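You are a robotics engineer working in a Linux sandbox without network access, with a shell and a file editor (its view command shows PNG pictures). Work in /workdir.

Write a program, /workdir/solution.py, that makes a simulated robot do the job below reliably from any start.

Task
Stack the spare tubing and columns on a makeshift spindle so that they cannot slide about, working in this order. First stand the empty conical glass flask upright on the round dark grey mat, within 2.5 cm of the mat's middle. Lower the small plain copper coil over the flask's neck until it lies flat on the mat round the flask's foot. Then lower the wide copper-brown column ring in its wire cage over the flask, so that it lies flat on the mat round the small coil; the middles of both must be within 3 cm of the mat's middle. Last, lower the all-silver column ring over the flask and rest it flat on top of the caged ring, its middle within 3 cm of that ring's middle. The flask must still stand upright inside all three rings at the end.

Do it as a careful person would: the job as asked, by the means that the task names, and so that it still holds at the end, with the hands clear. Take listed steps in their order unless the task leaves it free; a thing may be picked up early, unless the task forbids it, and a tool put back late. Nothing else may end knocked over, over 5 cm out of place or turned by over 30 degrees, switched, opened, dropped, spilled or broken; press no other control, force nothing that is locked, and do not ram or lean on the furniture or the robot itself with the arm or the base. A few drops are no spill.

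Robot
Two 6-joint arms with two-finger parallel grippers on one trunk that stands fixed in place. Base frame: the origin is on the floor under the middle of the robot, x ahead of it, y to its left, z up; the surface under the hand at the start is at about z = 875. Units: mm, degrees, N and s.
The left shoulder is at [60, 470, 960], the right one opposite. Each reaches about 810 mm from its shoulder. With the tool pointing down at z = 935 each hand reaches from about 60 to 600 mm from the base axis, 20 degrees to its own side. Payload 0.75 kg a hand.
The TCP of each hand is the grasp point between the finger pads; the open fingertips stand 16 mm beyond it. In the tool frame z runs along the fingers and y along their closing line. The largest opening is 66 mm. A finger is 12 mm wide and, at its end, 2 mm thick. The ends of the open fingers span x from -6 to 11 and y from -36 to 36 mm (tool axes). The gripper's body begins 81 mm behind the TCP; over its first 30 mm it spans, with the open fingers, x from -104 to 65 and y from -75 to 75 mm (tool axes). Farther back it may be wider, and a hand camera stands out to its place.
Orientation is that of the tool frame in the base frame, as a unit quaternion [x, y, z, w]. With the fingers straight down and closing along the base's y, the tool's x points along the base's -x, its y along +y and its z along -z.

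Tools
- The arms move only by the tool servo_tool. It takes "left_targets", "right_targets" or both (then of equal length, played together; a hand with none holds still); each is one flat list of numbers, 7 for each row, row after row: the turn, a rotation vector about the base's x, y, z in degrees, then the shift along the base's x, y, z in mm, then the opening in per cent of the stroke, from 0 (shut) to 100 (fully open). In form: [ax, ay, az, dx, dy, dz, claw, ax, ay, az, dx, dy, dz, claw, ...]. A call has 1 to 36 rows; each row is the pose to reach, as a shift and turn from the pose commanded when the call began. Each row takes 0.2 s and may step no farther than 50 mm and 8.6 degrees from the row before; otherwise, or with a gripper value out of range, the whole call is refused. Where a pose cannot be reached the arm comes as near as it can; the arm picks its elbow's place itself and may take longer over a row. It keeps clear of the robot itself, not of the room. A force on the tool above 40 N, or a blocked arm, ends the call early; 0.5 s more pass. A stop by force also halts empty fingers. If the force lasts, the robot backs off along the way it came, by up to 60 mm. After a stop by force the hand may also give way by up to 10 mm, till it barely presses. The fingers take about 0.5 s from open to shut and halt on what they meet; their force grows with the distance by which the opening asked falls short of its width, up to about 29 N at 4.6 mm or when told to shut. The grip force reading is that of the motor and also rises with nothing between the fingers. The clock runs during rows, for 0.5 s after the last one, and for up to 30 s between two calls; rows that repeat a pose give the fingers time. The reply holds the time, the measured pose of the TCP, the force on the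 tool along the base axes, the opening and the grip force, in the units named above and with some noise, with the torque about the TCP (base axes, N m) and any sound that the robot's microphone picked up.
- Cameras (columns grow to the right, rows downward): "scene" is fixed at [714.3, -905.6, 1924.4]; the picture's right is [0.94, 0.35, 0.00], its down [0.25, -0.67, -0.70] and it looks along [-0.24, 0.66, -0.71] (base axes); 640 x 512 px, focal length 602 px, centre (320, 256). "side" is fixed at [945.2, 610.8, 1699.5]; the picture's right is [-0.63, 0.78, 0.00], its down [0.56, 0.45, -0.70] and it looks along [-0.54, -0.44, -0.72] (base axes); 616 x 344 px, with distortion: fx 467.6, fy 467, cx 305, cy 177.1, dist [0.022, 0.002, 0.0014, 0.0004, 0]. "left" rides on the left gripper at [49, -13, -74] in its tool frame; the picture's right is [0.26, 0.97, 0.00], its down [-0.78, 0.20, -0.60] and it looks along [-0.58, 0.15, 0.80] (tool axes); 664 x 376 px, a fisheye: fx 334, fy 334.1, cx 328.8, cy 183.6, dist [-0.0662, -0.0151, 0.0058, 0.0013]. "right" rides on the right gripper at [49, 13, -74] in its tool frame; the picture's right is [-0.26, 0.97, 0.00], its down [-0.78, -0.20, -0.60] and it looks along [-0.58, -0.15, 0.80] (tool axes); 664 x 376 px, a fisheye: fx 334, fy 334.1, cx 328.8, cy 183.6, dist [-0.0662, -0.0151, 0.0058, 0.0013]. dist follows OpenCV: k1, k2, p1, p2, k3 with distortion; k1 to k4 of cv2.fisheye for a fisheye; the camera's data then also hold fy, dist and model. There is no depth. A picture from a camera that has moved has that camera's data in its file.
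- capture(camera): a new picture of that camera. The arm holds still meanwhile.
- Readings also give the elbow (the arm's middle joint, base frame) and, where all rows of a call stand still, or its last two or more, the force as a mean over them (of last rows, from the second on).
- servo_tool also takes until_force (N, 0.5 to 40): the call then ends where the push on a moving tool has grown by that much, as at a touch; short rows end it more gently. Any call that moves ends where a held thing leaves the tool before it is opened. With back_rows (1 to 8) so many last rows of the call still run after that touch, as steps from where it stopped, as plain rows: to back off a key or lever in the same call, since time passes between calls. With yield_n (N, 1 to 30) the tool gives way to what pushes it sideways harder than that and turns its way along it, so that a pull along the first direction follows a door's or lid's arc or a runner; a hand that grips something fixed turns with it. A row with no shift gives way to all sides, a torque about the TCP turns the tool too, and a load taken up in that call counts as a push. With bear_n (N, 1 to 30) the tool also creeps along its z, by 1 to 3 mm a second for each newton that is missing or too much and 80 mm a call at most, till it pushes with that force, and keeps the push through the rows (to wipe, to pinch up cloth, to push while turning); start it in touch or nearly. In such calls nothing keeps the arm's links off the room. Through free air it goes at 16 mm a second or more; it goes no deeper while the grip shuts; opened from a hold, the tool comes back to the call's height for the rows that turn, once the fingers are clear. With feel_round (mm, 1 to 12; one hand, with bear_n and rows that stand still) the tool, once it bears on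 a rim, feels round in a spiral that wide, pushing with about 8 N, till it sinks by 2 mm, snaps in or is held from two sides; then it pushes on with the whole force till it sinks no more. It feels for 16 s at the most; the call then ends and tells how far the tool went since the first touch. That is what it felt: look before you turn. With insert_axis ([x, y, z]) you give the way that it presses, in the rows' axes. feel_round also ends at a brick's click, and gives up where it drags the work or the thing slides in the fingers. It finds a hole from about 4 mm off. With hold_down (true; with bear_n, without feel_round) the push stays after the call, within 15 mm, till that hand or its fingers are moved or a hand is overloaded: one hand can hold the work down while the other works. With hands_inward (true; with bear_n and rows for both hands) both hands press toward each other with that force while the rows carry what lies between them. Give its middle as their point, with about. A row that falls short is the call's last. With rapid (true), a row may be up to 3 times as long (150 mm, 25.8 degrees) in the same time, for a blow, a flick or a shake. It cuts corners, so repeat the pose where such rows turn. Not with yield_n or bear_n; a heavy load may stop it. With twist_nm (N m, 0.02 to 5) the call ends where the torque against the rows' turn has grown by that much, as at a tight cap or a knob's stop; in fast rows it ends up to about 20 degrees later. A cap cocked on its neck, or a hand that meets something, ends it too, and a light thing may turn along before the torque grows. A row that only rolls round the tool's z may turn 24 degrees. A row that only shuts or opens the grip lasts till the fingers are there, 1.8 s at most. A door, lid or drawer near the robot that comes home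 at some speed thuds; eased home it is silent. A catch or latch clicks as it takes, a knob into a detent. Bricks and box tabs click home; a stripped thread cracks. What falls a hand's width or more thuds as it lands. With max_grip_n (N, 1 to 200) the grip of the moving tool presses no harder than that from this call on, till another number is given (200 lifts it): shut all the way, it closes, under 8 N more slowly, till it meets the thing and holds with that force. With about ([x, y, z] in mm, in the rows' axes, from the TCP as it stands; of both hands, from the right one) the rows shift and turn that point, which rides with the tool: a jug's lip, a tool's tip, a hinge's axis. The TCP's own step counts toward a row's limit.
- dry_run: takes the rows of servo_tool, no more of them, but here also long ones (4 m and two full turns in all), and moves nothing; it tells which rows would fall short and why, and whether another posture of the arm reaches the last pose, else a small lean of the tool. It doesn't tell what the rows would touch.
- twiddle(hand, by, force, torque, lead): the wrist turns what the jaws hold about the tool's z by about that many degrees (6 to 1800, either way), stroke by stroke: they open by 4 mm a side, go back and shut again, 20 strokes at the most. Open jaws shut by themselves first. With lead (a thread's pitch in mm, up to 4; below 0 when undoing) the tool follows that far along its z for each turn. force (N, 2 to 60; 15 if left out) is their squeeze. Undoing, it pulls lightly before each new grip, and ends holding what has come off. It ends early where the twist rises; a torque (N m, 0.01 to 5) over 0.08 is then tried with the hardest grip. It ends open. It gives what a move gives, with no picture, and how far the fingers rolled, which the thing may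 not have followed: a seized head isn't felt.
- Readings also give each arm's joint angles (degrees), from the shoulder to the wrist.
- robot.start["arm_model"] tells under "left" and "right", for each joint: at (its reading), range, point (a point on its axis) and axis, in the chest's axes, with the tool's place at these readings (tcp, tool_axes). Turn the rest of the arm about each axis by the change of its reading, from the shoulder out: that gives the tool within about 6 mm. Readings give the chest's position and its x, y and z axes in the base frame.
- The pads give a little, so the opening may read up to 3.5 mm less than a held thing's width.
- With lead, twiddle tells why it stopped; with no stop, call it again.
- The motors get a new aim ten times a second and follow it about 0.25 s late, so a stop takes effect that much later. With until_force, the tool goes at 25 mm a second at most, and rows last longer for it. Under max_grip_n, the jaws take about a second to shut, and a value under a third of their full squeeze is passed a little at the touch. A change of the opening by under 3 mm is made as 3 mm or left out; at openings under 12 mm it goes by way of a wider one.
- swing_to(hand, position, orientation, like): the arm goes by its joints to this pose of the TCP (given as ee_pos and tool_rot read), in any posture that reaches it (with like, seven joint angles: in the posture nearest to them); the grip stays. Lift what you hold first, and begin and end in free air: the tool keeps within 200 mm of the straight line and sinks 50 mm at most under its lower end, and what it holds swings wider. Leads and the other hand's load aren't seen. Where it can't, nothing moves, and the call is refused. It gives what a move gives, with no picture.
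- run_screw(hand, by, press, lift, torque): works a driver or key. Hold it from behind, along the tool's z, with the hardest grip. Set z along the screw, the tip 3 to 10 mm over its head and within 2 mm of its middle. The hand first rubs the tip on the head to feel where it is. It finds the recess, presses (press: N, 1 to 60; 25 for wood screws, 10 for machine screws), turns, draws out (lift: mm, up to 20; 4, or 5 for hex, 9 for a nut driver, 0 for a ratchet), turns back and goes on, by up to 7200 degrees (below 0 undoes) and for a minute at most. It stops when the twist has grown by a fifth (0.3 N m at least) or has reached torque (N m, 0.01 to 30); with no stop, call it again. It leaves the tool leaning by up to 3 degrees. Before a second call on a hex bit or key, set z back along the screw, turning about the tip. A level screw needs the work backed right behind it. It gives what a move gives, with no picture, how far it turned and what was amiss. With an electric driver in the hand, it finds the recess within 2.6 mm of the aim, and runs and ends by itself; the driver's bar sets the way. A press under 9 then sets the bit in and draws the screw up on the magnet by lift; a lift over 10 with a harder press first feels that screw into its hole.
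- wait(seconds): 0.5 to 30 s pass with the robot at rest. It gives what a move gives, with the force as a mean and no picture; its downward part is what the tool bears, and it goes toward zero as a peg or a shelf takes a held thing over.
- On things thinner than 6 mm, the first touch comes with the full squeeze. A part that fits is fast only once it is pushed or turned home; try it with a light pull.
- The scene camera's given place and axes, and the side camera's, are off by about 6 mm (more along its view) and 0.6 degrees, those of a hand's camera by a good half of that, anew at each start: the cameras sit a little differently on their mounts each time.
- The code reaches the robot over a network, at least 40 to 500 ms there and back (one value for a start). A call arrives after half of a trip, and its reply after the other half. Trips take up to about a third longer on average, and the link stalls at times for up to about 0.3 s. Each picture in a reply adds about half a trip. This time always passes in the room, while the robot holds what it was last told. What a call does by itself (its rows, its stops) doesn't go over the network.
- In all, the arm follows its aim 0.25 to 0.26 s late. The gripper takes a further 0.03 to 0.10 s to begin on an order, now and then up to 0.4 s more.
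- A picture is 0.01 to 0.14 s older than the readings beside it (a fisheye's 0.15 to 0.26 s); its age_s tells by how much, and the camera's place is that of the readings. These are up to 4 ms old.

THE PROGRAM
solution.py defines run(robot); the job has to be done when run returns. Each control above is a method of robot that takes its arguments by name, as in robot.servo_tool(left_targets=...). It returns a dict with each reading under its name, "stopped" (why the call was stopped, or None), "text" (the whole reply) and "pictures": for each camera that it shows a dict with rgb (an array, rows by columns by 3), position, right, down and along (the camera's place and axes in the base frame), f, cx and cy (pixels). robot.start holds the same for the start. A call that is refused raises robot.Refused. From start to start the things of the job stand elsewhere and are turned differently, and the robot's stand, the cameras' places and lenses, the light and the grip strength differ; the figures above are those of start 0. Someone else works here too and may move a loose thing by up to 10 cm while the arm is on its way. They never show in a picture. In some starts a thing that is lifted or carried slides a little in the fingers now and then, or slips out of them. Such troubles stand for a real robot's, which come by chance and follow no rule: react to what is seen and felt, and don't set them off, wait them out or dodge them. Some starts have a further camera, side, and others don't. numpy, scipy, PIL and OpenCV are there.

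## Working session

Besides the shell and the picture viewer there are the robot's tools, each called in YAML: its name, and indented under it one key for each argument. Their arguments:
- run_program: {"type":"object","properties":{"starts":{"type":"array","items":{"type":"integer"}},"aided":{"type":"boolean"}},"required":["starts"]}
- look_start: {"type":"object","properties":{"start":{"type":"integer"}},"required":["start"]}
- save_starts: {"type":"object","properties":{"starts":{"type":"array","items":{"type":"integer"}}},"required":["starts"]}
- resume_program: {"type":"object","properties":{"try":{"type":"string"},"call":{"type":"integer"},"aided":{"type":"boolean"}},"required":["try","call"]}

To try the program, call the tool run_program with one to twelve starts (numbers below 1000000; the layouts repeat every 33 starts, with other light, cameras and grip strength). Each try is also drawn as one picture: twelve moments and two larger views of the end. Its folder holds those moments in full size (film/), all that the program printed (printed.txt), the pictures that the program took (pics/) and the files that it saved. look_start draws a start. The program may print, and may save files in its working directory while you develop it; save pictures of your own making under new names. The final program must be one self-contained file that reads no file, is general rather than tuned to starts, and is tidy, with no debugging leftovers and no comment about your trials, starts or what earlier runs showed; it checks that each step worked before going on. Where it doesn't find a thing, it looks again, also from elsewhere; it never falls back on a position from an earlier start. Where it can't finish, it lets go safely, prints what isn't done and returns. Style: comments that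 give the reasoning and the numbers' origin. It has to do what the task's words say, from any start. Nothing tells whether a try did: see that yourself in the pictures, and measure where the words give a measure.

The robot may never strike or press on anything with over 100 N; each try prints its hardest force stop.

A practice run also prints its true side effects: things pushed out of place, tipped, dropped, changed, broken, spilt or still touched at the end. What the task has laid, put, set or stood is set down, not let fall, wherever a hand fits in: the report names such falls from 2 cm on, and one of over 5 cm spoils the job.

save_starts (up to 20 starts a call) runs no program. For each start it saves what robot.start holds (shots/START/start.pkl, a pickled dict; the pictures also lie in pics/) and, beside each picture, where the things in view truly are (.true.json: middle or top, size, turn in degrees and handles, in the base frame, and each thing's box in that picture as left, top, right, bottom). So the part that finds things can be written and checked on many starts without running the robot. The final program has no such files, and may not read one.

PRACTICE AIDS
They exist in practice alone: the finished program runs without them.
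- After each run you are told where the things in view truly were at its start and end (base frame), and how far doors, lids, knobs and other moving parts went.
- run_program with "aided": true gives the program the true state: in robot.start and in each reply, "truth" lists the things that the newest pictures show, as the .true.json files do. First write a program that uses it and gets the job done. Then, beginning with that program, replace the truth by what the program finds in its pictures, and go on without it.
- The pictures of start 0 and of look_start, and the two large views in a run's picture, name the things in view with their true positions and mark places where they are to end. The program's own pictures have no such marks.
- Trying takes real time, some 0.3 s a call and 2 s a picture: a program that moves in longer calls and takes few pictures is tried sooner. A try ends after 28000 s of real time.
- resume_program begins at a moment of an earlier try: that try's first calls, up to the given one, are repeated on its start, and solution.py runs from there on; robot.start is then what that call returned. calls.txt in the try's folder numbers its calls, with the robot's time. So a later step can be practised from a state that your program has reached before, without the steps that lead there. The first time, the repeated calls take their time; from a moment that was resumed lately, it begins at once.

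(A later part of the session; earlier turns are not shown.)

```bash
cd /workdir; sed -n 420,1000p dev/sol.py
```

```text
class Arm:
    """One arm.  Its orientations are the true ones, as far as its camera has told them."""

    def __init__(self, robot, side):
        self.robot, self.side = robot, side
        self.sign = 1 if side == "left" else -1
        self.shoulder = np.array([60.0, 470.0 * self.sign, 960.0])
        self.skew = np.eye(3)  # from the hand's orientation as read to the true one, in tool axes
        self.camera_ahead = 0.0  # the camera truly sits so much farther along its view than its data say
        self.sightings = 0
        self.last_way = np.zeros(6)  # the way each joint last turned
        self.opening = STROKE
        self.take_readings(robot.start)

    def take_readings(self, reply):
        self.place = np.array(reply[self.side + "_ee_pos"], float)
        self.read_axes = Rotation.from_quat(reply[self.side + "_tool_rot"]).as_matrix()
        self.width = reply[self.side + "_width"]
        self.push = reply[self.side + "_force"][2]

    @property
    def axes(self):
        return self.read_axes @ self.skew

    def stretch(self, place, axes):
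        """Distance from the shoulder to the wrist."""
        return np.linalg.norm(place - WRIST * (axes @ self.skew.T)[:, 2] - self.shoulder)

    def joints(self, place, axes):
        axes = axes @ self.skew.T
        wrist = place - WRIST * axes[:, 2] - self.shoulder
        cosine = (wrist @ wrist - UPPER_ARM ** 2 - FOREARM ** 2) / (2 * UPPER_ARM * FOREARM)
        bend = np.arccos(np.clip(cosine, -1, 1))
        slant = (np.arctan2(np.hypot(*wrist[:2]), wrist[2])
                 - np.arctan2(FOREARM * np.sin(bend), UPPER_ARM + FOREARM * np.cos(bend)))
        arm = np.degrees([np.arctan2(wrist[1], wrist[0]), slant, bend])
        m = (about_z(arm[0]) @ about_y(arm[1] + arm[2])).T @ axes
        return np.append(arm, np.degrees([np.arctan2(m[1, 2], m[0, 2]), np.arccos(np.clip(m[2, 2], -1, 1)),
                                          np.arctan2(m[2, 1], -m[2, 0])]))

    def reading_at(self, q):
        upper = about_z(q[0]) @ about_y(q[1])
        fore = upper @ about_y(q[2])
        axes = fore @ about_z(q[3]) @ about_y(q[4]) @ about_z(q[5])
        return self.shoulder + UPPER_ARM * upper[:, 2] + FOREARM * fore[:, 2] + WRIST * axes[:, 2], axes

    def servo(self, rows, **options):
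        reply = self.robot.servo_tool(**{self.side + "_targets": np.ravel(rows).tolist()}, **options)
        self.take_readings(reply)
        if reply["stopped"]:
            self.last_way = np.zeros(6)
            raise Setback(f"the {self.side} arm was stopped: {reply['stopped']}")

    def follow(self, path):
        """Go through poses.  Each joint's aim leads by its friction, so that it arrives."""
        for first in range(0, len(path), 30):
            last = self.joints(self.place, self.axes)
            origin, origin_axes = self.reading_at(last + FRICTION * self.last_way)
            rows = []
            for place, axes in path[first:first + 30]:
                q = self.joints(place, axes)
                turns = np.abs(q - last) > 0.12
                self.last_way, last = np.where(turns, np.sign(q - last), self.last_way), np.where(turns, q, last)
                aim, aim_axes = self.reading_at(q + FRICTION * self.last_way)
                rows.append([*turn_vector(aim_axes @ origin_axes.T), *(aim - origin), 100 * self.opening / STROKE])
            self.servo(rows + rows[-1:])  # the repeated row lets the hand come to rest for a picture

    def line(self, place, axes, step, carried):
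        """Poses on the straight way to a pose; `carried` (tool axes) is the point that keeps to it."""
        start, start_axes = self.place + self.axes @ carried, self.axes
        # Turn about the vertical the way round that keeps the hand's last joint within its range.
        change = self.joints(place, axes) - self.joints(self.place, start_axes)
        wanted = change[0] - change[5]
        yaw = np.degrees(np.arctan2(*axes[1::-1, 1]) - np.arctan2(*start_axes[1::-1, 1]))
        yaw += 360 * np.round((wanted - yaw) / 360)
        rest = turn_vector(about_z(-yaw) @ axes @ start_axes.T)
        shift = place + axes @ carried - start
        angle = np.hypot(yaw, np.linalg.norm(rest))
        length = np.linalg.norm(shift) + np.radians(angle) * np.linalg.norm(carried)
        count = int(max(length / step, angle / 6)) + 1
        path = []
        for share in np.arange(1, count + 1) / count:
            turned = about_z(share * yaw) @ turn(share * rest) @ start_axes
            path.append((start + share * shift - turned @ carried, turned))
        return path

    def move(self, place, axes=None, step=25, carried=np.zeros(3)):
        self.follow(self.line(place, self.axes if axes is None else axes, step, carried))

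    def settle(self, place, axes, step=25, within=2.5):
        """Move, and make up for what the soft joints leave undone, unless the hand meets something."""
        for _ in range(3):
            self.move(place, axes, step)
            miss = np.linalg.norm(self.place - place)
            if miss < within or (self.push > TOUCH and self.place[2] > place[2]):
                break
        if miss > 10:
            raise Setback(f"the {self.side} hand stays {miss:.0f} mm short of its aim")

    def feel_down(self, place, axes):
        """Go down in small steps until the hand is borne near a pose; tell how far above it that is."""
        gap = self.place[2] - place[2]
        for _ in range(9):
            if gap < -7 or self.push > TOUCH + 5 * (gap > 3):  # heights are known to about 3 mm
                break
            before = gap
            self.move(at_height(place, self.place[2] - 3.5), axes)
            gap = self.place[2] - place[2]
            if gap < 2 and before - gap < 1:
                break
        return gap

    def within_reach(self, place, axes):
        """This place, drawn toward the shoulder as far as the arm needs."""
        while self.stretch(place, axes) > FULL_STRETCH and apart(place, self.shoulder) > 100:
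            place = place + 3 * unit(at_height(self.shoulder - place, 0))
        return place

    def rise(self, z, step=25):
        if self.place[2] < z - 5:
            self.move(self.within_reach(at_height(self.place, z), self.axes), step=step)

    def grip(self, opening):
        # A limit over the gripper's own force keeps the full squeeze, but makes the jaws shut gently.
        self.opening = min(opening, STROKE)
        self.servo([[0, 0, 0, 0, 0, 0, 100 * self.opening / STROKE]] * 3, max_grip_n=40)

    def look(self):
        view = View(self.robot.capture(camera=self.side)["pictures"][self.side])
        view.origin += self.camera_ahead * view.axes[:, 2]
        view.rotate(self.axes @ self.read_axes.T, self.place)
        for side in (1, -1):
            view.hide(self.place + ((FINGER + [0, self.width / 2, 0]) * [1, side, 1]) @ self.axes.T)
        return view

    def level_by(self, view, pose):
        """Take the tilt of a thing that lies flat as the hand's own error, and correct both."""
        fix = turn(between(pose.axes[:, 2], UP))
        self.skew = self.read_axes.T @ fix @ self.axes
        view.rotate(fix, self.place)
        return pose.moved(self.place - fix @ self.place, fix)

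    def range_by(self, view, pose):
        """Take the height of a thing on the bench as the camera's error, and correct both.

        Along its view the camera's place is off by up to 10 mm, the arm's height by about 3, so
        the error is averaged over the sightings and a fifth of it is left to the arm.
        """
        self.sightings += 1
        step = np.clip(pose.place[2] - BENCH, -12, 12) * 0.8 / self.sightings
        self.camera_ahead += step
        return pose.moved(step * view.axes[:, 2], np.eye(3))

    def usual_hold(self, name):
        """Pose of a thing in the tool frame when it is held as intended.

        The pads' middle line lies at x = 2.  A ring lies on the side away from the hand's camera,
        which leaves the camera a free view of it.
        """
        kind = KINDS[name]
        axes = (FINGERS_DOWN @ about_y(kind.lean)).T
        pinched = np.array([2, self.sign * kind.wall, kind.grip_depth])
        return Pose(pinched - kind.grip_height * axes[:, 2], axes)

    def strain(self, place, axes, spare):
        """Cost of a pose: low in the middle of the arm's range, infinite outside it."""
        stretch, q = self.stretch(place, axes), self.joints(place, axes)
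        if stretch > FULL_STRETCH - spare or abs(q[5]) > 165 or abs(q[3]) > 80 or not 15 < q[4] < 110:
            return np.inf
        return ((max(stretch - 470, 0) / 80) ** 2 + (max(350 - stretch, 0) / 60) ** 2
                + (max(abs(q[5]) - 130, 0) / 50) ** 2)


def hand_pose(hold, place, azimuth):
    """Pose of the hand at which a thing with this hold stands level at a place."""
    axes = about_z(azimuth) @ FINGERS_DOWN @ turn(between(hold.axes[:, 2], -UP))
    return place - axes @ hold.place, axes


# --------------------------------------------------------------------------------------- job

GOOD_MATCH = 0.22  # a thing's own outline scores 0.3 to 0.6, clutter under 0.2
# A carried thing passes this far over the others, and a little farther over the bench: the arm
# sags by up to 12 mm on a long way, and the thing may slide down in the fingers by 20.
HEADROOM = 34
OVER_LIP = 106 + 15  # above the flask's foot: a ring's underside just before it is threaded on
# How far from its goal's middle a thing may end: the task's figures less 4 mm for measuring.
ALLOWED_OFF = {"flask": 21, "coil": 26, "cage": 26, "silver": 26}


def found(pose):
    return pose.match > GOOD_MATCH and pose.seen > 0.17


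class Job:
    def __init__(self, robot):
        self.robot = robot
        self.arms = [Arm(robot, "left"), Arm(robot, "right")]
        self.things = {}  # name: its pose when it was last seen
        self.homes = {}  # name: where it was first taken from
        self.astray = set()  # what has fallen or lies wrong, so perhaps neither flat nor on the bench
        self.stacked = []  # what lies in the stack as it should
        self.held = None  # (arm, name, pose in the tool frame)

    # ------------------------------------------------------------------------------ finding

    def survey(self, names):
        """Find things roughly with the fixed cameras."""
        for arm in reversed(self.arms):
            self.park(arm)
        views = [View(self.robot.capture(camera=camera)["pictures"][camera])
                 for camera in ("scene", "side") if camera in self.robot.start["pictures"]]
        for name in names:
            spread = doubt(UP, 0, shift=1, slide=4, spin=10 * (name == "mat"))
            hits = [fit(view, name, guess, spread, 100)
                    for view in views for guess in search(view, name, BENCH_AREA, BENCH, 6)]
            hits = [hit for hit in hits if self.could_be(name, hit)]
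            if hits:  # a place that both cameras agree on, within their errors, counts for more
                best = max(hits, key=lambda a: a.evidence + max(
                    (b.evidence for b in hits if b is not a and apart(a.place, b.place) < 40), default=0) / 2)
                if best.evidence > 0.17:
                    self.things[name] = Pose(at_height(best.place, BENCH), best.axes, best.match, best.seen)

    def could_be(self, name, pose):
        """The two big rings look somewhat alike, so neither is sought where the other is known to be."""
        other = {"silver": "cage", "cage": "silver"}.get(name)
        return other not in self.things or apart(pose.place, self.things[other].place) > 25

    def refind(self, view, name, guess, tip=3.0, slide=6.0, shift=4.0):
        """Fit a thing that should lie flat near a guess; `tip` is the doubt in the camera's aim."""
        spread = doubt(guess.place - view.origin, tip, shift=shift, slide=slide, spin=12 * (name == "mat"))
        return fit(view, name, guess, spread)

    def find_near(self, view, name, guess, within=130):
        """The same, where the thing may have been pushed aside since."""
        pose = self.refind(view, name, guess, slide=10)
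        if pose.match < 1.4 * GOOD_MATCH or pose.seen < 0.3:
            area = guess.place[:2] + np.array([[-within], [within]])
            others = [self.refind(view, name, hit) for hit in search(view, name, area, guess.place[2], 3)]
            pose = max([pose] + [p for p in others if self.could_be(name, p)],
                       key=lambda p: p.match * min(p.seen, 0.4))
        return pose

    def sight(self, arm, name):
        """Measure a thing that lies below the hand."""
        view = arm.look()
        pose = self.find_near(view, name, self.things[name])
        if name in self.astray:
            leaning = fit(view, name, pose, doubt(UP, 7, shift=8, slide=4), 4000)
            pose = leaning if leaning.match > pose.match + 0.04 else pose
        if not found(pose):
            del self.things[name]
            raise Setback(f"the {KINDS[name].label} is not under the hand")
        self.things[name] = pose if name in self.astray else arm.range_by(view, arm.level_by(view, pose))
        return self.things[name]

    def check_hold(self, view, spread=None):
        """Measure how the held thing sits in the fingers now, and blank it out of the view."""
        arm, name, hold = self.held
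        kind = KINDS[name]
        if arm.width < kind.width / 2:
            raise Setback(f"the {kind.label} is not in the fingers")
        guess = hold.moved(arm.place, arm.axes)
        lever = guess.place - arm.place
        pose = fit(view, name, guess, doubt(lever, 0.5, swing=1, shift=0.5) if spread is None else spread)
        if pose.match < 0.85 * hold.match:  # it may have slid; a near miss must not be taken for that
            slid = fit(view, name, guess, doubt(lever, 6, swing=6, shift=6), 4000)
            pose = slid if found(slid) and slid.match > pose.match + 0.05 else pose
        pose.match = max(pose.match, 0.9 * hold.match)
        self.held = (arm, name, pose.within(arm.place, arm.axes))
        if kind.wall:
            wall = np.array([hoop(kind.wall + r, z, 24)[0] for r in (-7, 10) for z in (0, kind.height + 1)])
            for i in range(24):
                view.hide(pose.place + wall[:, [i - 1, i]].reshape(-1, 3) @ pose.axes.T)

    # ----------------------------------------------------------------------------- planning

    def plan(self, arm, name, hold, place, lift=60, spare=0):
        """(cost, azimuth) of the best way to hold a thing at a place and up to `lift` above it."""
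        roll = arm.joints(arm.place, arm.axes)[5]
        others = [(pose.place, KINDS[other]) for other, pose in self.things.items()
                  if other not in (name, "mat") and apart(pose.place, place) > 30]
        options = []
        for azimuth in range(0, 360, 5):
            low, axes = hand_pose(hold, place, azimuth)
            cost = arm.strain(low, axes, spare) + arm.strain(low + lift * UP, axes, spare)
            cost += abs(arm.joints(low, axes)[5] - roll) / 200
            points = low + HAND @ axes.T
            for middle, kind in others:
                beside = kind.radius + 30 - apart(points, middle)
                above = middle[2] + kind.height + 20 - points[:, 2]
                cost += (max(np.minimum(beside, above).max(), 0) / 10) ** 2
            # Racks and the press stand behind the things, so the hand keeps to the robot's side.
            cost += (max(points[:, 0].max() - place[0] - 30, 0) / 30) ** 2
            options.append((cost, azimuth))
        return min(options)

    def azimuth(self, arm, name, hold, place, lift=60):
        cost, azimuth = self.plan(arm, name, hold, place, lift)
        if not np.isfinite(cost):
            raise Setback(f"the {arm.side} hand does not reach that far with the {KINDS[name].label}")
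        return azimuth

    def cost(self, arm, name, place, lift=60):
        """As seen from afar, when 15 mm of reach are kept in hand for the error of the place."""
        return self.plan(arm, name, arm.usual_hold(name), place, lift, 15)[0]

    def goal(self, name):
        """Roughly where a thing belongs, and how far above that it has to get first."""
        if name == "flask":
            return at_height(self.things["mat"].place, BENCH + 3), HEADROOM
        return at_height(self.things["flask"].place, BENCH + RESTS_AT[name]), OVER_LIP + 3 - RESTS_AT[name]

    def relay_place(self, name, giver, taker):
        """A free spot beside the mat that both arms reach, on the way that the thing has to go."""
        mat, start, radius = self.things["mat"].place, self.things[name].place, KINDS[name].radius
        # The bench is known to be there, and clear of clutter, as far as the things themselves reach.
        near = min(pose.place[0] - KINDS[n].radius for n, pose in self.things.items())
        far = mat[0] + KINDS["mat"].radius
        options = []
        for distance in np.array([100, 120, 140]) + radius:
            for angle in range(-50, 51, 10):
                place = at_height(mat + distance * about_z(angle) @ unit(at_height(start - mat, 0)), BENCH)
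                if near < place[0] - radius and place[0] + radius < far and all(
                        apart(pose.place, place) > KINDS[n].radius + radius + 20
                        for n, pose in self.things.items() if n not in (name, "mat")):
                    options.append((self.cost(giver, name, place) + self.cost(taker, name, place), *place))
        if not options or not np.isfinite(min(options)[0]):
            raise Setback(f"there is no free spot where the hands could pass the {KINDS[name].label} on")
        return np.array(min(options)[1:])

    def clear_height(self, place, axes):
        """The least height of the TCP at which the hand and what it holds clear all else here."""
        _, name, hold = self.held
        points, underside = HAND @ axes.T, axes @ hold.place
        heights = [BENCH + HEADROOM + 6 - underside[2]]
        for other, pose in self.things.items():
            top, radius = pose.place[2] + KINDS[other].height, KINDS[other].radius + 30
            if other != name:
                heights.extend(top + 15 - points[apart(place + points, pose.place) < radius, 2])
                if apart(place + underside, pose.place) < radius + KINDS[name].radius:
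                    heights.append(top + HEADROOM - underside[2])
        return max(heights)

    # ------------------------------------------------------------------------------- moving

    def park(self, arm):
        """Fold an arm in front of its shoulder, out of the other's way and the cameras' view."""
        place = arm.shoulder + [260, 0, 140]
        if np.linalg.norm(arm.place - place) > 60:
            arm.rise(TRAVEL)
            arm.move(place, about_z(-60 * arm.sign) @ FINGERS_DOWN, step=35)

    def pick(self, arm, name):
        kind, hold = KINDS[name], arm.usual_hold(name)

        def grip_pose(azimuth):
            pose = self.things[name]
            target, axes = hand_pose(hold, pose.place, azimuth)
            return pose.place + turn(between(UP, pose.axes[:, 2])) @ (target - pose.place), axes

        # Look from high up, from just above it and with the fingers round it: it may have been moved.
        for _ in range(5):
            arm.rise(TRAVEL)
            arm.opening = kind.opening
            azimuth = self.azimuth(arm, name, hold, self.things[name].place)
            for height, allowed in ((None, 40), (45, 12), (0, 8)):
                aimed, (target, axes) = self.things[name].place, grip_pose(azimuth)
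                if height is None:
                    arm.move(arm.within_reach(at_height(target, TRAVEL), axes), axes, step=35)
                else:
                    arm.settle(target + height * UP, axes, *((25, 5) if height else (12, 3)))
                if apart(self.sight(arm, name).place, aimed) > allowed:
                    break
            else:
                break
        else:
            raise Setback(f"the {kind.label} is not where it was seen a moment before")
        target, axes = grip_pose(azimuth)
        if name == "coil":  # it is so low that the fingertips go right down to the bench
            arm.feel_down(target - 4.5 * UP, axes)
        elif np.linalg.norm(target - arm.place) > 3:
            arm.settle(target, axes)
        pose = self.things[name]
        self.homes.setdefault(name, pose.place)
        self.held = (arm, name, pose.within(arm.place, arm.axes))
        arm.grip(0)
        arm.move(arm.place + 15 * UP, step=8)
        # The pads turn a ring a little as they shut, until its wall lies flat between them.
        self.check_hold(arm.look(), doubt(pose.place - target, 2, swing=6, shift=3))

    def travel(self, place, azimuth):
        """Take the held thing to above a place, all the way no higher than it has to: it may slip."""
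        arm, _, hold = self.held
        target, axes = hand_pose(hold, place, azimuth)
        path = [(arm.place, arm.axes)] + arm.line(at_height(target, arm.place[2]), axes, 22, hold.place)
        heights = np.array([self.clear_height(*pose) for pose in path])
        heights[0] = max(heights[0], arm.place[2])
        rows = np.arange(len(path))
        heights = np.max(heights - 25 * np.abs(rows[:, None] - rows), 1)  # ramps of 25 mm a row
        heights = np.minimum(np.maximum.accumulate(heights), np.maximum.accumulate(heights[::-1])[::-1])
        arm.rise(heights[0])
        arm.follow([(arm.within_reach(at_height(p, z), a), a) for (p, a), z in zip(path[1:], heights[1:])])

    def carry(self, place, azimuth, step):
        """Take the held thing straight to a place near by, level."""
        arm, _, hold = self.held
        arm.settle(*hand_pose(hold, place, azimuth), step, 4)

    def set_down(self, place, azimuth):
        """Lower the held thing until it is borne, let go and draw the fingers out."""
        arm, name, hold = self.held
        self.carry(place + 9 * UP, azimuth, 10)
        gap = arm.feel_down(*hand_pose(hold, place, azimuth))
        if gap > 8:
            raise Setback(f"the {KINDS[name].label} meets something {gap:.0f} mm above its place")
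        self.things[name] = Pose(at_height(hold.moved(arm.place, arm.axes).place, place[2]), np.eye(3))
        self.astray.discard(name)
        self.held = None
        arm.grip(arm.width + (20 if name == "flask" else 10))
        arm.move(arm.place + 45 * UP, step=12)
        arm.rise(TRAVEL + 20)

    def put_on_bench(self, place):
        arm, name, hold = self.held
        azimuth = self.azimuth(arm, name, hold, place)
        self.travel(place, azimuth)
        self.check_hold(arm.look())
        self.set_down(place, azimuth)

    def aim(self, name, view):
        """Exactly where the held thing belongs, as this view shows it."""
        arm, _, hold = self.held
        if name == "flask":
            return self.things["mat"].place + 3 * UP
        flask = self.things["flask"].place
        if name == "coil":  # it has 17 mm of play round the foot; half of that goes to the finger inside
            return flask - 8 * np.sign(hold.place[1]) * arm.axes[:, 1] * [1, 1, 0]
        below = ORDER[ORDER.index(name) - 1]
        ring = self.refind(view, below, Pose(flask, np.eye(3)), tip=0.7, slide=7, shift=1.5)
        if not found(ring):
            raise Setback(f"the {KINDS[below].label} is not round the flask")
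        self.things[below] = ring
        return at_height(ring.place, flask[2] + RESTS_AT[name] - 3)

    def stack(self):
        """Put the held thing in its place in the stack."""
        arm, name, _ = self.held
        anchor = "mat" if name == "flask" else "flask"
        for _ in range(4):
            aimed, lift = self.goal(name)
            azimuth = self.azimuth(arm, name, self.held[2], aimed, lift)
            # A ring stops short by half its radius, or the finger inside it would hide the flask.
            self.travel(aimed + 0.5 * KINDS[name].wall * about_z(azimuth)[:, 0], azimuth)
            view = arm.look()
            self.check_hold(view)
            pose = self.find_near(view, anchor, self.things[anchor])
            if not found(pose):
                raise Setback(f"the {KINDS[anchor].label} is not under the hand")
            self.things[anchor] = arm.level_by(view, pose)
            if apart(self.things[anchor].place, aimed) < 30:
                break
        else:
            raise Setback(f"the {KINDS[anchor].label} is not where it was seen a moment before")
        place = self.aim(name, view)
        if name != "flask":
            flask = self.things["flask"]
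            self.carry(at_height(place, flask.place[2] + OVER_LIP), azimuth, 25)
            # Look once more with the ring round the neck, where there is still much room.
            self.carry(at_height(place, flask.place[2] + 58), azimuth, 15)
            view = arm.look()
            self.check_hold(view)
            pose = self.refind(view, "flask", flask, tip=1, slide=3, shift=2)
            if found(pose):
                place = place + pose.place - flask.place
                self.things["flask"] = pose
        self.set_down(place, azimuth)

    def inspect(self, arm, name):
        """Check from above, between the open fingers, that the stack is as the task asks."""
        place, hold = self.things["flask"].place, arm.usual_hold("flask")
        target, axes = hand_pose(hold, place + 110 * UP, self.plan(arm, "flask", hold, place, 0)[1])
        arm.rise(TRAVEL)
        arm.opening = STROKE
        arm.move(arm.within_reach(target, axes), axes)
        view = arm.look()
        flask = self.refind(view, "flask", self.things["flask"], tip=2)
        self.things["flask"] = flask = arm.level_by(view, flask)
        for other in ("mat",) + ORDER[1:ORDER.index(name) + 1]:
            rest = RESTS_AT.get(other, 0) - 3
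            guess = Pose(flask.place + rest * UP, self.things[other].axes if other == "mat" else np.eye(3))
            self.things[other] = self.refind(view, other, guess, tip=1, slide=8, shift=2)

    def bring(self, name):
        missing = [n for n in ("mat",) + ORDER if n not in self.things]
        if missing:
            self.survey(missing)
        for n in ("mat", name):
            if n not in self.things:
                raise Setback(f"the {KINDS[n].label} is nowhere to be seen")
        if self.held is None:
            fetch = [self.cost(arm, name, self.things[name].place) for arm in self.arms]
            put = [self.cost(arm, name, *self.goal(name)) for arm in self.arms]
            giver = taker = self.arms[int(np.argmin(np.add(fetch, put)))]
            if not np.isfinite(np.add(fetch, put).min()):
                giver, taker = self.arms[int(np.argmin(fetch))], self.arms[int(np.argmin(put))]
            for arm in self.arms:
                if arm is not giver:
                    self.park(arm)
            if giver is not taker:
                spot = self.relay_place(name, giver, taker)
                self.pick(giver, name)
                self.put_on_bench(spot)
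                self.park(giver)
            self.pick(taker, name)
        taker = self.held[0]
        self.stack()
        self.inspect(taker, name)
        self.stacked.append(name)

    def recover(self):
        if self.held is not None:
            arm, name, hold = self.held
            arm.take_readings(self.robot.wait(seconds=1))
            if arm.width < KINDS[name].width / 2:
                self.held = None
                self.things[name] = Pose(at_height(hold.moved(arm.place, arm.axes).place, BENCH), np.eye(3))
                self.astray.add(name)


def run(robot):
    job = Job(robot)
    for name in ORDER:
        for _ in range(4):
            try:
                job.bring(name)
                break
            except Setback as why:
                print(why)
                job.recover()
        else:
            return
    for arm in job.arms:
        job.park(arm)
```

```bash
cd /workdir; cat dev/wrap.py; cat dev/rs.py; cat dev/lg.sh; cat dev/replay.py; cat solution.py
```

```text
"""dev harness: runs dev/sol.py with logging"""
import sys,pickle,time,os,traceback; sys.path.insert(0,'/workdir/dev')
import numpy as np, cv2
import sol
np.set_printoptions(suppress=True,linewidth=220,precision=1)
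NM={'flask':'conical flask','mat':'mouse mat','coil':'tubing coil','cage':'capillary column','silver':'packed column'}
LOG=None;truth={};state={'n':0,'clock':0}
def log(*a): print(*a,file=LOG,flush=True)
def where():
    f=sys._getframe(2);n=[]
    while f:
        if f.f_code.co_filename.endswith('sol.py') and f.f_code.co_name[0]!='<' and f.f_code.co_name not in('run','bring','servo','follow','attempt'): n.append(f.f_code.co_name)
        f=f.f_back
    return '/'.join(n[::-1])
class Proxy:
    def __init__(s,r): s._r=r;s.start=r.start;s.Refused=r.Refused;s.note(r.start)
    def note(s,r):
        for t in r.get('truth',[]):
            for k,v in NM.items():
                if t['name']==v:
                    o=truth.get(k)
                    if o and k!=state.get('held') and (np.linalg.norm(np.subtract(o['centre'],t['centre']))>6 or abs(o['tilt']-t['tilt'])>5): log('** moved',k,o['centre'],'->',t['centre'],'tilt',t['tilt'],'at call',state['n']+1)
                    truth[k]=t
    def __getattr__(s,k):
        f=getattr(s._r,k)
        def g(**kw):
            j=state.get('job');state['held']=j.held[1] if j and j.held else None
            r=f(**kw);s.note(r);state['n']+=1
            if k=='capture':
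                p=r['pictures'][kw['camera']];p['_id']=state['n']
            else:
                side='left' if 'left_targets' in kw or kw.get('hand')=='left' else 'right'
                extra=' '.join(f"{n}:{','.join(str(int(x)) for x in t['centre'][:2])},{int(t['foot_top_z'][0])},t{t['tilt']}" for n,t in truth.items() if n in('flask',state.get('name')))
                log(f"#{state['n']} {r['clock']:.0f}s {where()} {side[0]} n{len(kw.get(side+'_targets',[]))//7}",np.array(r[side+'_ee_pos']),'F',np.array(r[side+'_force']),'w',r[side+'_width'],r[side+'_grasp_force'],'q',np.array(r[side+'_joint angles'])[[0,1,3,4,5,6]].round().astype(int),r['stopped'] or '',extra, [l for l in r['text'].split('\n') if 'sound' in l.lower() or 'thud' in l.lower() or 'short' in l] or '')
            return r
        return g
def draw(view,name,pose,im,col=None,S=1.5):
    for kind,P,T,wt in sol.outline(name,(view.origin-pose.place)@pose.axes):
        for u in view.project(pose.place+P@pose.axes.T):
            if np.abs(u).max()<3000: cv2.circle(im,tuple(((u+0.5)*S*4-2).astype(int).tolist()),4,col or (0,255,0),-1,cv2.LINE_AA,2)
FITS=[]
def install():
    vi=sol.View.__init__
    def init(s,p): vi(s,p);s.pic=p;s.im=None
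    sol.View.__init__=init
    f0=sol.fit
    def fit(view,name,guess,spread,*a,**k):
        t0=time.time();r=f0(view,name,guess,spread,*a,**k)
        if view.fisheye:
            tr=''
            if name in truth:
                t=truth[name];tr=f"true-off {r.place-np.array(t['centre'])+[0,0,t['size'][2]/2]} t{t['tilt']}"
            log(f"   fit#{view.pic.get('_id')} {where()} {name} {r.place} d{r.place-guess.place} tilt {sol.between(sol.UP,r.axes[:,2])[:2]} m {r.match:.2f} s {r.seen:.2f} {tr}")
            if view.im is None: view.im=cv2.resize(view.pic['rgb'][:,:,::-1],None,fx=1.5,fy=1.5,interpolation=cv2.INTER_CUBIC)
            draw(view,name,r,view.im,(0,255,0) if r.match>sol.GOOD_MATCH else (0,0,255))
            os.makedirs('ov',exist_ok=True);cv2.imwrite(f"ov/{view.pic.get('_id',0):03d}.jpg",view.im)
            FITS.append(dict(id=view.pic.get('_id'),pic=view.pic,origin=view.origin,axes=view.axes,visible=np.packbits(view.visible>0),name=name,guess=(guess.place,guess.axes),spread=spread,res=(r.place,r.axes,r.match,r.seen),truth=dict(truth),where=where()))
        return r
    sol.fit=fit
    p0=sol.Job.pick
    def pick(s,arm,name,*a,**k): state['name']=name; return p0(s,arm,name,*a,**k)
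    sol.Job.pick=pick
    s0=sol.Job.survey
    def survey(s,*a,**k):
        r=s0(s,*a,**k);log('survey',{n:(p.place[:2].round().tolist(),round(p.evidence,2)) for n,p in s.things.items()});return r
    sol.Job.survey=survey
    j0=sol.Job.__init__
    def ji(s,*a): j0(s,*a);state['job']=s
    sol.Job.__init__=ji
    e0=sol.Setback.__init__
    def e(s,*a): log('!!',where(),*a);e0(s,*a)
    sol.Setback.__init__=e
def run(robot):
    global LOG
    LOG=open('log.txt','w');install()
    try: sol.run(Proxy(robot))
    except Exception: log(traceback.format_exc()); raise
    finally:
        log('END',{k:(t['centre'],t['tilt']) for k,t in truth.items()})
        pickle.dump(FITS,open('fits.pkl','wb'))
"""summary of runs: python rs.py 009"""
import sys,glob,re,collections,numpy as np,ast
for pat in sys.argv[1:]:
  for d in sorted(glob.glob(f'/workdir/runs/{pat}*'),key=lambda d:(d.split('/')[-1][:3],int(d.split('start')[-1]))):
    try: L=open(d+'/log.txt').read().split('\n')
    except FileNotFoundError: continue
    print('==',d.split('/')[-1],[l for l in L if l.startswith('#')][-1].split()[:2])
    low=[]
    for l in L:
        if l.startswith(('!!','**','Trace')) or 'thud' in l or 'Error' in l: print('  ',l[:230])
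        m=re.match(r'\s+fit#(\d+) (\S+) (\w+) .* m ([\d.]+) s ([\d.]+)',l)
        if m and (float(m[4])<0.3 or float(m[5])<0.25): low.append(f"{m[1]}:{m[2].replace('/refind','').replace('/find_near','')[-14:]}:{m[3]} {m[4]}/{m[5]}")
        if l.startswith('END'):
            T=ast.literal_eval(l[4:])
            if len(T)==5:
                c={k:np.array(v[0]) for k,v in T.items()};o=lambda a,b:int(round(np.hypot(*(c[a]-c[b])[:2])))
                print('   end: flask',o('flask','mat'),'coil',o('coil','mat'),'cage',o('cage','mat'),'silver',o('silver','cage'),'z',[int(c[k][2]) for k in('flask','coil','cage','silver')],'tilt',[T[k][1] for k in('flask','coil','cage','silver')])
    if low: print('   low:','; '.join(low[:14]))
#!/bin/bash
# lg.sh run from to
awk -v a=$2 -v b=$3 '{ if (match($0,/#[0-9]+/)) n=substr($0,RSTART+1,RLENGTH-1)+0; if (n>=a && n<=b) print }' /workdir/runs/$1/log.txt | sed 's/ q \[[^]]*\]//; s/\/settle\/move//; s/find_near\/refind/fn/; s/  */ /g; s/the commanded pose is now the measured one//g' | cut -c1-${4:-190}
"""offline replay of logged hand fits"""
import sys,pickle,glob; sys.path.insert(0,'/workdir/dev')
import numpy as np, cv2, sol
np.set_printoptions(suppress=True,linewidth=220,precision=1)
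def load(pats,name=None,where=None):
    for pat in pats:
        for f in sorted(glob.glob(f'/workdir/runs/{pat}/fits.pkl')):
            for e in pickle.load(open(f,'rb')):
                if (name is None or e['name']==name) and (where is None or where in e['where']):
                    e['run']=f.split('/')[-2]; yield e
def view(e):
    v=sol.View(e['pic']);v.origin=e['origin'];v.axes=e['axes']
    v.visible=np.float32(np.unpackbits(e['visible'])[:v.rows*v.cols].reshape(v.rows,v.cols));return v
def draw(v,name,pose,im,col=(0,255,0),S=1.5):
    for kind,P,T,wt in sol.outline(name,(v.origin-pose.place)@pose.axes):
        for u in v.project(pose.place+P@pose.axes.T):
            if np.abs(u).max()<3000: cv2.circle(im,tuple(((u+0.5)*S*4-2).astype(int).tolist()),4,col,-1,cv2.LINE_AA,2)
import sys; sys.path.insert(0,'/workdir/dev')
from wrap import run
```

```bash
cd /workdir; python dev/rs.py 010; dev/lg.sh 010_start8 30 75 200
```

```text
== 010_start1 ['#134', '233s']
   !! stack/travel/rise/move the left arm was stopped: stopped in row 3 (left hand): the held thing left the tool; the commanded pose is now the measured one
   !! stack/travel the right arm was stopped: stopped in row 8 (right hand): the held thing left the tool; the commanded pose is now the measured one
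   end: flask 1 coil 7 cage 4 silver 2 z [931, 886, 895, 929] tilt [0, 0, 0, 0]
   low: 79:stack/aim:coil 0.43/0.24; 82:stack:flask 0.00/0.00; 93:inspect:mat 0.29/0.87; 133:inspect:cage 0.29/0.93; 133:inspect:silver 0.23/0.83
== 010_start2 ['#8', '34s']
   ** moved flask [514.0, 233.0, 928.0] -> [472.0, 322.0, 928.0] tilt 0 at call 5
   !! pick/azimuth the left hand does not reach that far with the flask
   !! pick/azimuth the left hand does not reach that far with the flask
   !! pick/azimuth the left hand does not reach that far with the flask
   !! pick/azimuth the left hand does not reach that far with the flask
   end: flask 353 coil 230 cage 503 silver 789 z [928, 883, 892, 892] tilt [0, 0, 0, 0]
   low: 6:pick/sight:flask 0.03/1.00; 6:pick/sight:flask 0.28/0.90; 6:pick/sight:flask 0.08/0.59; 9:pick/sight:flask 0.05/1.00; 9:pick/sight:flask 0.18/1.00
== 010_start6 ['#125', '197s']
   ** moved flask [478.0, 221.0, 928.0] -> [473.0, 160.0, 928.0] tilt 0 at call 5
   ** moved flask [473.0, 160.0, 928.0] -> [472.0, 148.0, 928.0] tilt 0 at call 6
   ** moved flask [472.0, 148.0, 928.0] -> [471.0, 132.0, 928.0] tilt 0 at call 7
   !! stack/travel the left arm was stopped: stopped in row 6 (left hand): the held thing left the tool; the commanded pose is now the measured one
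   end: flask 1 coil 12 cage 11 silver 3 z [931, 886, 895, 929] tilt [0, 0, 0, 0]
   low: 6:pick/sight:flask 0.17/0.93; 6:pick/sight:flask 0.12/0.59; 85:stack/aim:coil 0.47/0.24; 88:stack:flask 0.03/0.03; 115:stack:flask 0.17/0.37; 124:inspect:mat 0.23/0.77; 124:inspect:silver 0.22/0.82
== 010_start8 ['#129', '212s']
   ** moved flask [412.0, -64.0, 931.0] -> [411.0, -56.0, 931.0] tilt 0 at call 41
   !! stack/travel the left arm was stopped: stopped in row 9 (left hand): the held thing left the tool; the commanded pose is now the measured one
   ** moved flask [416.0, -48.0, 931.0] -> [398.0, -41.0, 931.0] tilt 0 at call 53
   ** moved mat [413.0, -63.0, 876.0] -> [416.0, -54.0, 876.0] tilt 0 at call 53
   end: flask 21 coil 17 cage 14 silver 9 z [931, 886, 895, 929] tilt [0, 0, 0, 0]
   low: 58:stack:flask 0.45/0.22; 58:stack:flask 0.45/0.22; 58:stack:flask 0.21/0.19; 58:stack:flask 0.39/0.16; 63:stack:flask 0.17/0.10; 91:stack:flask 0.10/0.04; 102:inspect:mat 0.29/0.77; 118:stack:flask 0.11/0.22; 128:inspect:mat 0.23/0.72; 128:inspect:silver 0.18/0.75
== 010_start9 ['#107', '188s']
   !! pick/grip the left arm was stopped: stopped in row 1 (left hand): the force on the tool passed its limit at 40 N (the readings are from after the stop); the commanded pose is now the measured one
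   end: flask 4 coil 5 cage 9 silver 1 z [931, 886, 895, 929] tilt [0, 0, 0, 0]
   low: 44:stack:flask 0.33/0.16; 68:stack:flask 0.09/0.04; 95:stack:flask 0.42/0.19; 106:inspect:mat 0.20/0.82; 106:inspect:silver 0.29/0.83
== 010_start12 ['#127', '200s']
   !! stack/travel the right arm was stopped: stopped in row 5 (right hand): the held thing left the tool; the commanded pose is now the measured one
   end: flask 1 coil 8 cage 4 silver 2 z [931, 886, 895, 929] tilt [0, 0, 0, 0]
   low: 46:stack:flask 0.46/0.21; 74:stack:flask 0.49/0.21; 83:inspect:mat 0.28/0.79; 116:stack:flask 0.49/0.22; 126:inspect:mat 0.22/0.83; 126:inspect:cage 0.27/0.93
#30 59s pick l n2 [431.1 157.1 939.8] F [-8.4 6.2 1.5] w 37.8 0.0 flask:412,-64,878,t0 coil:421,111,875,t0 
 fit#31 pick/sight/fn coil [420.3 105.9 874.2] d[-0.3 -0.7 -0. ] tilt [-1.7 -0.9] m 0.48 s 0.67 true-off [-0.7 -5.1 -0.8] t0
#32 61s pick l n5 [429.4 158.7 895. ] F [ 1.3 -3.7 7.4] w 37.8 0.0 flask:412,-64,878,t0 coil:421,111,875,t0 
 fit#33 pick/sight/fn coil [419.7 106. 872.5] d[ 0.4 -2. -0.7] tilt [-0.9 -0.4] m 0.51 s 0.65 true-off [-1.3 -5. -2.5] t0
#34 62s pick/feel_down/move l n2 [430.3 156.5 892.1] F [ 1.5 -3.4 6.5] w 37.8 0.0 flask:412,-64,878,t0 coil:421,111,875,t0 
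#35 63s pick/feel_down/move l n2 [430.4 156.8 890.5] F [-4. -0.6 7.2] w 37.8 0.1 flask:412,-64,878,t0 coil:421,111,875,t0 
#36 64s pick/feel_down/move l n2 [430.9 156.7 890.8] F [-4.3 0.6 12.8] w 37.8 0.1 flask:412,-64,878,t0 coil:421,111,875,t0 
#37 66s pick/grip l n3 [434.5 161.4 890.7] F [-0.9 4. 12.3] w 9.0 33.4 flask:412,-64,878,t0 coil:425,117,875,t0 
#38 67s pick/move l n3 [431.5 161.2 894.3] F [ 0.3 2.6 -9.7] w 7.0 33.2 flask:412,-64,878,t0 coil:426,115,873,t4 
 fit#39 pick/check_hold coil [426. 108.6 875.1] d[ 5.7 -2.5 0. ] tilt [-2.2 -1.3] m 0.55 s 0.49 true-off [-0. -6.4 -3.9] t4
#40 68s stack/travel/rise/move l n4 [431.8 158.3 958.9] F [ 0. 1.8 -12.4] w 6.0 32.6 flask:412,-64,878,t0 coil:429,110,933,t8 
** moved flask [412.0, -64.0, 931.0] -> [411.0, -56.0, 931.0] tilt 0 at call 41
#41 72s stack/travel l n9 [ 400.6 -9.3 1040.5] F [-1.8 5.2 -1.9] w 0.0 25.7 stopped in row 9 (left hand): the held thing left the tool;  flask:411,-56,878,t0 coil:409,-45,878,t0 
!! stack/travel the left arm was stopped: stopped in row 9 (left hand): the held thing left the tool; 
#42 73s recover r n0 [ 322.3 -471.7 1105.4] F [-1.2 0. -2.4] w 66.0 0.0 flask:411,-56,878,t0 coil:409,-45,878,t0 
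#43 79s park/move l n26 [ 321.1 469.6 1109.5] F [14.5 -1.4 9. ] w 0.0 25.9 flask:411,-56,878,t0 coil:409,-45,878,t0 
#44 84s pick/move r n19 [ 362.4 -106.8 1031.5] F [ -6.1 -16.7 -4.7] w 38.0 0.0 flask:411,-56,878,t0 coil:409,-45,878,t0 
 fit#45 pick/sight/fn coil [412.8 -51.5 878.6] d[23.1 8.9 3.6] tilt [-2.2 -2. ] m 0.45 s 0.71 true-off [ 3.8 -6.5 0.6] t0
 fit#45 pick/sight coil [412.8 -51.6 878.8] d[-0.1 -0. 0.2] tilt [-2.4 -1.9] m 0.45 s 0.71 true-off [ 3.8 -6.6 0.8] t0
#46 86s pick r n5 [386.9 -97.8 946.1] F [0.6 3.1 5.9] w 38.0 0.1 flask:411,-56,878,t0 coil:409,-45,878,t0 
 fit#47 pick/sight/fn coil [411. -49. 879.5] d[-1.9 2.5 0.9] tilt [-2.5 -2. ] m 0.48 s 0.67 true-off [ 2. -4. 1.5] t0
 fit#47 pick/sight coil [411. -49. 879.5] d[-0. -0. 0.] tilt [-2.5 -2. ] m 0.48 s 0.67 true-off [ 2. -4. 1.5] t0
#48 88s pick r n5 [386.3 -95.6 902.4] F [1.6 3.2 7.2] w 38.0 0.2 flask:414,-52,878,t0 coil:409,-45,878,t0 
 fit#49 pick/sight/fn coil [410. -46.6 879.1] d[-1. 2.4 -0.4] tilt [-2.1 -2.4] m 0.50 s 0.64 true-off [ 1. -1.6 1.1] t0
 fit#49 pick/sight coil [410. -46.6 879.1] d[-0. 0. 0.] tilt [-2.1 -2.4] m 0.50 s 0.64 true-off [ 1. -1.6 1.1] t0
#50 89s pick/feel_down/move r n2 [385.6 -90.8 897.6] F [ -7.5 -18.1 0.2] w 38.0 0.1 flask:416,-48,878,t0 coil:409,-45,878,t0 
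#51 90s pick/feel_down/move r n2 [384.3 -90.6 895.1] F [2.4 4.7 6.2] w 38.0 0.0 flask:416,-48,878,t0 coil:409,-45,878,t0 
#52 91s pick/feel_down/move r n2 [384.5 -90.2 894.6] F [ 1.3 8.2 12. ] w 38.5 2.0 flask:416,-48,878,t0 coil:409,-45,878,t0 
** moved flask [416.0, -48.0, 931.0] -> [398.0, -41.0, 931.0] tilt 0 at call 53
** moved mat [413.0, -63.0, 876.0] -> [416.0, -54.0, 876.0] tilt 0 at call 53
#53 93s pick/grip r n3 [385.6 -90.6 894.7] F [-0.8 0.4 8.3] w 5.8 33.5 flask:398,-41,878,t0 coil:400,-47,877,t2 
#54 94s pick/move r n3 [382.8 -90.9 897. ] F [ 0.1 -1. -10.8] w 5.8 32.9 flask:399,-41,878,t0 coil:398,-48,880,t2 
 fit#55 pick/check_hold coil [399.2 -48.3 882.7] d[-8.8 -0.8 2.3] tilt [-0.2 -1.4] m 0.55 s 0.43 true-off [ 1.2 -0.3 0.7] t2
#56 96s stack/travel/rise/move r n7 [ 384.4 -86.8 1031. ] F [ 0.5 0.3 -10.5] w 5.8 33.3 flask:399,-41,878,t0 coil:399,-43,1014,t2 
#57 98s stack/travel r n5 [ 387.3 -113.8 1034.2] F [10.1 19. 2. ] w 5.8 33.2 flask:399,-41,878,t0 coil:387,-66,1011,t3 
 fit#58 stack/check_hold coil [ 388.3 -68.7 1017.2] d[-0.2 -0.5 -2.8] tilt [-1.5 -0.4] m 0.41 s 0.43 true-off [ 1.3 -2.7 3.2] t3
 fit#58 stack/check_hold coil [ 388.9 -68.5 1014.8] d[ 0.4 -0.4 -5.2] tilt [-0.4 -3.1] m 0.45 s 0.42 true-off [ 1.9 -2.5 0.8] t3
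 fit#58 stack/fn flask [402.4 -50.6 877.8] d[-10.3 17.2 0.9] tilt [-3.7 -1.5] m 0.45 s 0.22 true-off [ 3.4 -9.6 -0.2] t0
 fit#58 stack/fn flask [402.6 -50. 876.5] d[ 1.4 -3.7 -0.4] tilt [-3.7 -1.6] m 0.45 s 0.22 true-off [ 3.6 -9. -1.5] t0
 fit#58 stack/fn flask [401.9 18. 870.2] d[ 0.8 4.4 -6.7] tilt [-2.2 -0.6] m 0.21 s 0.19 true-off [ 2.9 59. -7.8] t0
 fit#58 stack/fn flask [407. 35.1 845.2] d[-39.2 -11.6 -31.7] tilt [-7.6 6. ] m 0.39 s 0.16 true-off [ 8. 76.1 -32.8] t0
#59 100s stack/travel r n4 [ 385.6 -91.8 1036.2] F [ 9.9 17.8 1. ] w 5.8 32.9 flask:399,-41,878,t0 coil:372,-46,1013,t3 
 fit#60 stack/check_hold coil [ 373.1 -48. 1022.2] d[-0.6 -0.3 1.4] tilt [1.5 0.7] m 0.35 s 0.43 true-off [ 1.1 -3. 6.2] t3
 fit#60 stack/check_hold coil [ 372.5 -49.3 1022.5] d[-1.3 -1.7 1.8] tilt [ 2.5 -1.9] m 0.37 s 0.42 true-off [ 0.5 -4.3 6.5] t3
 fit#60 stack/fn flask [397.8 -37.9 877.5] d[-0.6 2. -3.1] tilt [0.1 0.8] m 0.48 s 0.38 true-off [-1.2 3.1 -0.5] t0
#61 102s stack/carry r n3 [ 411.4 -90.4 1016.7] F [-10.5 -14.7 -4.5] w 5.8 32.5 flask:399,-41,878,t0 coil:399,-44,992,t3 
#62 104s stack/carry r n6 [415. -91.5 952.6] F [0.9 2.9 5.1] w 5.8 33.1 flask:399,-41,878,t0 coil:403,-45,928,t3 
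 fit#63 stack/check_hold coil [403.2 -48.1 937. ] d[ 0.2 -0.2 -0.5] tilt [ 0.3 -0.4] m 0.35 s 0.43 true-off [ 0.2 -3.1 6. ] t3
 fit#63 stack/check_hold coil [404.4 -46.9 933.1] d[ 1.4 1.1 -4.4] tilt [ 3. -1.7] m 0.38 s 0.43 true-off [ 1.4 -1.9 2.1] t3
 fit#63 stack/refind flask [399.4 -42.6 876.7] d[-0.7 -4.4 -0.9] tilt [-0.6 0.1] m 0.17 s 0.10 true-off [ 0.4 -1.6 -1.3] t0
#64 107s stack/set_down/carry r n7 [414.1 -90.2 902.9] F [2.5 2.8 5. ] w 5.8 33.1 flask:399,-41,878,t0 coil:402,-44,878,t3 
#65 108s stack/set_down/feel_down/move r n2 [413.9 -90.1 900.6] F [-2.3 -4.5 5.4] w 5.8 33.6 flask:399,-41,878,t0 coil:402,-44,877,t2 
#66 109s stack/set_down/feel_down/move r n2 [414.4 -89.1 898.7] F [-1.7 -2. 7.1] w 5.8 33.3 flask:399,-41,878,t0 coil:402,-43,878,t1 
#67 110s stack/set_down/feel_down/move r n2 [414.7 -88.7 898.2] F [-0.7 0.7 11.8] w 5.8 32.6 flask:399,-41,878,t0 coil:402,-43,878,t0 
#68 111s stack/set_down/feel_down/move r n2 [414.8 -88.7 898.2] F [ -5.5 -11.6 9. ] w 5.8 33.1 flask:399,-41,878,t0 coil:402,-43,878,t0 
#69 112s stack/set_down/feel_down/move r n2 [414.8 -88.7 898.2] F [-2.3 -3.5 13.8] w 5.8 33.0 flask:399,-41,878,t0 coil:402,-43,878,t0 
#70 113s stack/set_down/feel_down/move r n2 [414.9 -88.8 898.2] F [-2.7 -3.5 15.5] w 5.8 33.1 flask:399,-41,878,t0 coil:402,-43,878,t0 
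#71 114s stack/set_down/grip r n3 [413.6 -89.4 892.5] F [-0.8 -1.7 11.3] w 15.5 0.1 flask:398,-40,878,t0 coil:402,-43,878,t0 
#72 116s stack/set_down/move r n5 [411.6 -89. 921.5] F [-0.2 -0.5 -9.7] w 15.8 0.1 flask:398,-40,878,t0 coil:402,-43,878,t0 
#73 118s stack/set_down/rise/move r n7 [ 413.2 -85. 1056.5] F [ 0.9 -0.1 -8.4] w 15.8 0.0 flask:398,-40,878,t0 coil:402,-43,878,t0 
#74 120s inspect/move r n6 [ 399.1 -40.2 1076.2] F [10.1 17.1 4.7] w 66.0 0.0 flask:398,-40,878,t0 coil:402,-43,878,t0 
 fit#75 inspect/refind flask [398.8 -44.6 876.6] d[-1.3 -6.3 -1.1] tilt [-1.2 0.7] m 0.37 s 1.00 true-off [ 0.8 -4.6 -1.4] t0
 fit#75 inspect/refind mat [419.3 -52.5 874.8] d[ 18.3 -12.1 1.3] tilt [-0. -0.7] m 0.45 s 0.66 true-off [3.3 1.5 0.3] t0
 fit#75 inspect/refind coil [404.6 -42.8 878.5] d[ 3.6 -2.3 2. ] tilt [2.2 2.2] m 0.44 s 1.00 true-off [2.6 0.2 0.5] t0
```

```bash
cd /workdir; dev/lg.sh 010_start2 0 30 220; cat runs/010_start8/printed.txt | head -40; ls runs/010_start8 runs/010_start8/film
```

```text
#1 4s survey/park/move r n14 [ 314.8 -468.3 1108.2] F [ 1.2 0.8 -6.2] w 66.0 0.1 flask:514,233,875,t0 
#2 7s survey/park/move l n11 [ 319.4 470.5 1100.1] F [11. -0.7 7. ] w 66.0 0.0 flask:514,233,875,t0 
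survey {'mat': ([376.0, -29.0], 0.48), 'flask': ([512.0, 227.0], 0.53), 'coil': ([315.0, 194.0], 0.5), 'cage': ([365.0, 475.0], 0.47), 'silver': ([359.0, -308.0], 0.43)}
** moved flask [514.0, 233.0, 928.0] -> [472.0, 322.0, 928.0] tilt 0 at call 5
#5 29s pick/move l n20 [ 508.5 225. 1026.3] F [ 1.5 -0.9 6.1] w 58.0 0.1 flask:472,322,875,t0 
 fit#6 pick/sight/fn flask [547.5 247.9 879.7] d[35. 21.3 4.7] tilt [-0. -7.] m 0.03 s 1.00 true-off [ 75.5 -74.1 4.7] t0
 fit#6 pick/sight/fn flask [635.9 114.2 903.8] d[ 8.9 -4.9 28.8] tilt [ 1.6 -3.1] m 0.28 s 0.90 true-off [ 163.9 -207.8 28.8] t0
 fit#6 pick/sight/fn flask [654.9 246.4 881.2] d[ 3.9 -1.6 6.2] tilt [-1.3 -1.5] m 0.08 s 0.59 true-off [182.9 -75.6 6.2] t0
 fit#6 pick/sight/fn flask [652.6 101. 848.7] d[ 7.6 -0.1 -26.3] tilt [3.2 0. ] m 0.30 s 0.81 true-off [ 180.6 -221. -26.3] t0
#7 31s pick/rise/move l n2 [ 507.9 224.5 1029.5] F [ 1.3 -0.5 -8.7] w 58.0 0.1 flask:472,322,875,t0 
#8 34s pick/move l n8 [ 647. 95.9 1032.9] F [-23.6 18.4 -7. ] w 58.0 0.1 flask:472,322,875,t0 
 fit#9 pick/sight/fn flask [615.7 110.1 858.2] d[-35.3 17.6 -7.2] tilt [1.7 3.1] m 0.05 s 1.00 true-off [ 143.7 -211.9 -16.8] t0
 fit#9 pick/sight/fn flask [723.4 62.7 860.3] d[11.9 -3.3 -5.2] tilt [-0.5 -4.6] m 0.18 s 1.00 true-off [ 251.4 -259.3 -14.7] t0
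 fit#9 pick/sight/fn flask [777.8 19.4 898.4] d[21.3 -4.6 33. ] tilt [ 0.5 -1.1] m 0.59 s 0.59 true-off [ 305.8 -302.6 23.4] t0
 fit#9 pick/sight/fn flask [778.1 19.2 897.8] d[ 51.6 -25.8 32.4] tilt [ 0.5 -1.5] m 0.59 s 0.59 true-off [ 306.1 -302.8 22.8] t0
!! pick/azimuth the left hand does not reach that far with the flask
!! pick/azimuth the left hand does not reach that far with the flask
!! pick/azimuth the left hand does not reach that far with the flask
!! pick/azimuth the left hand does not reach that far with the flask
END {'flask': ([472.0, 322.0, 928.0], 0), 'mat': ([377.0, -18.0, 876.0], 0), 'coil': ([317.0, 204.0, 883.0], 0), 'cage': ([361.0, 485.0, 892.0], 0), 'silver': ([363.0, -304.0, 892.0], 0)}
the left arm was stopped: stopped in row 9 (left hand): the held thing left the tool; the commanded pose is now the measured one
runs/010_start8:
calls.txt
film
film.png
fits.pkl
log.txt
ov
pics
printed.txt
solution.py

runs/010_start8/film:
00_0s.png
01_29s.png
02_41s.png
03_58s.png
04_68s.png
05_91s.png
06_102s.png
07_127s.png
08_145s.png
09_171s.png
10_191s.png
11_212s.png
```

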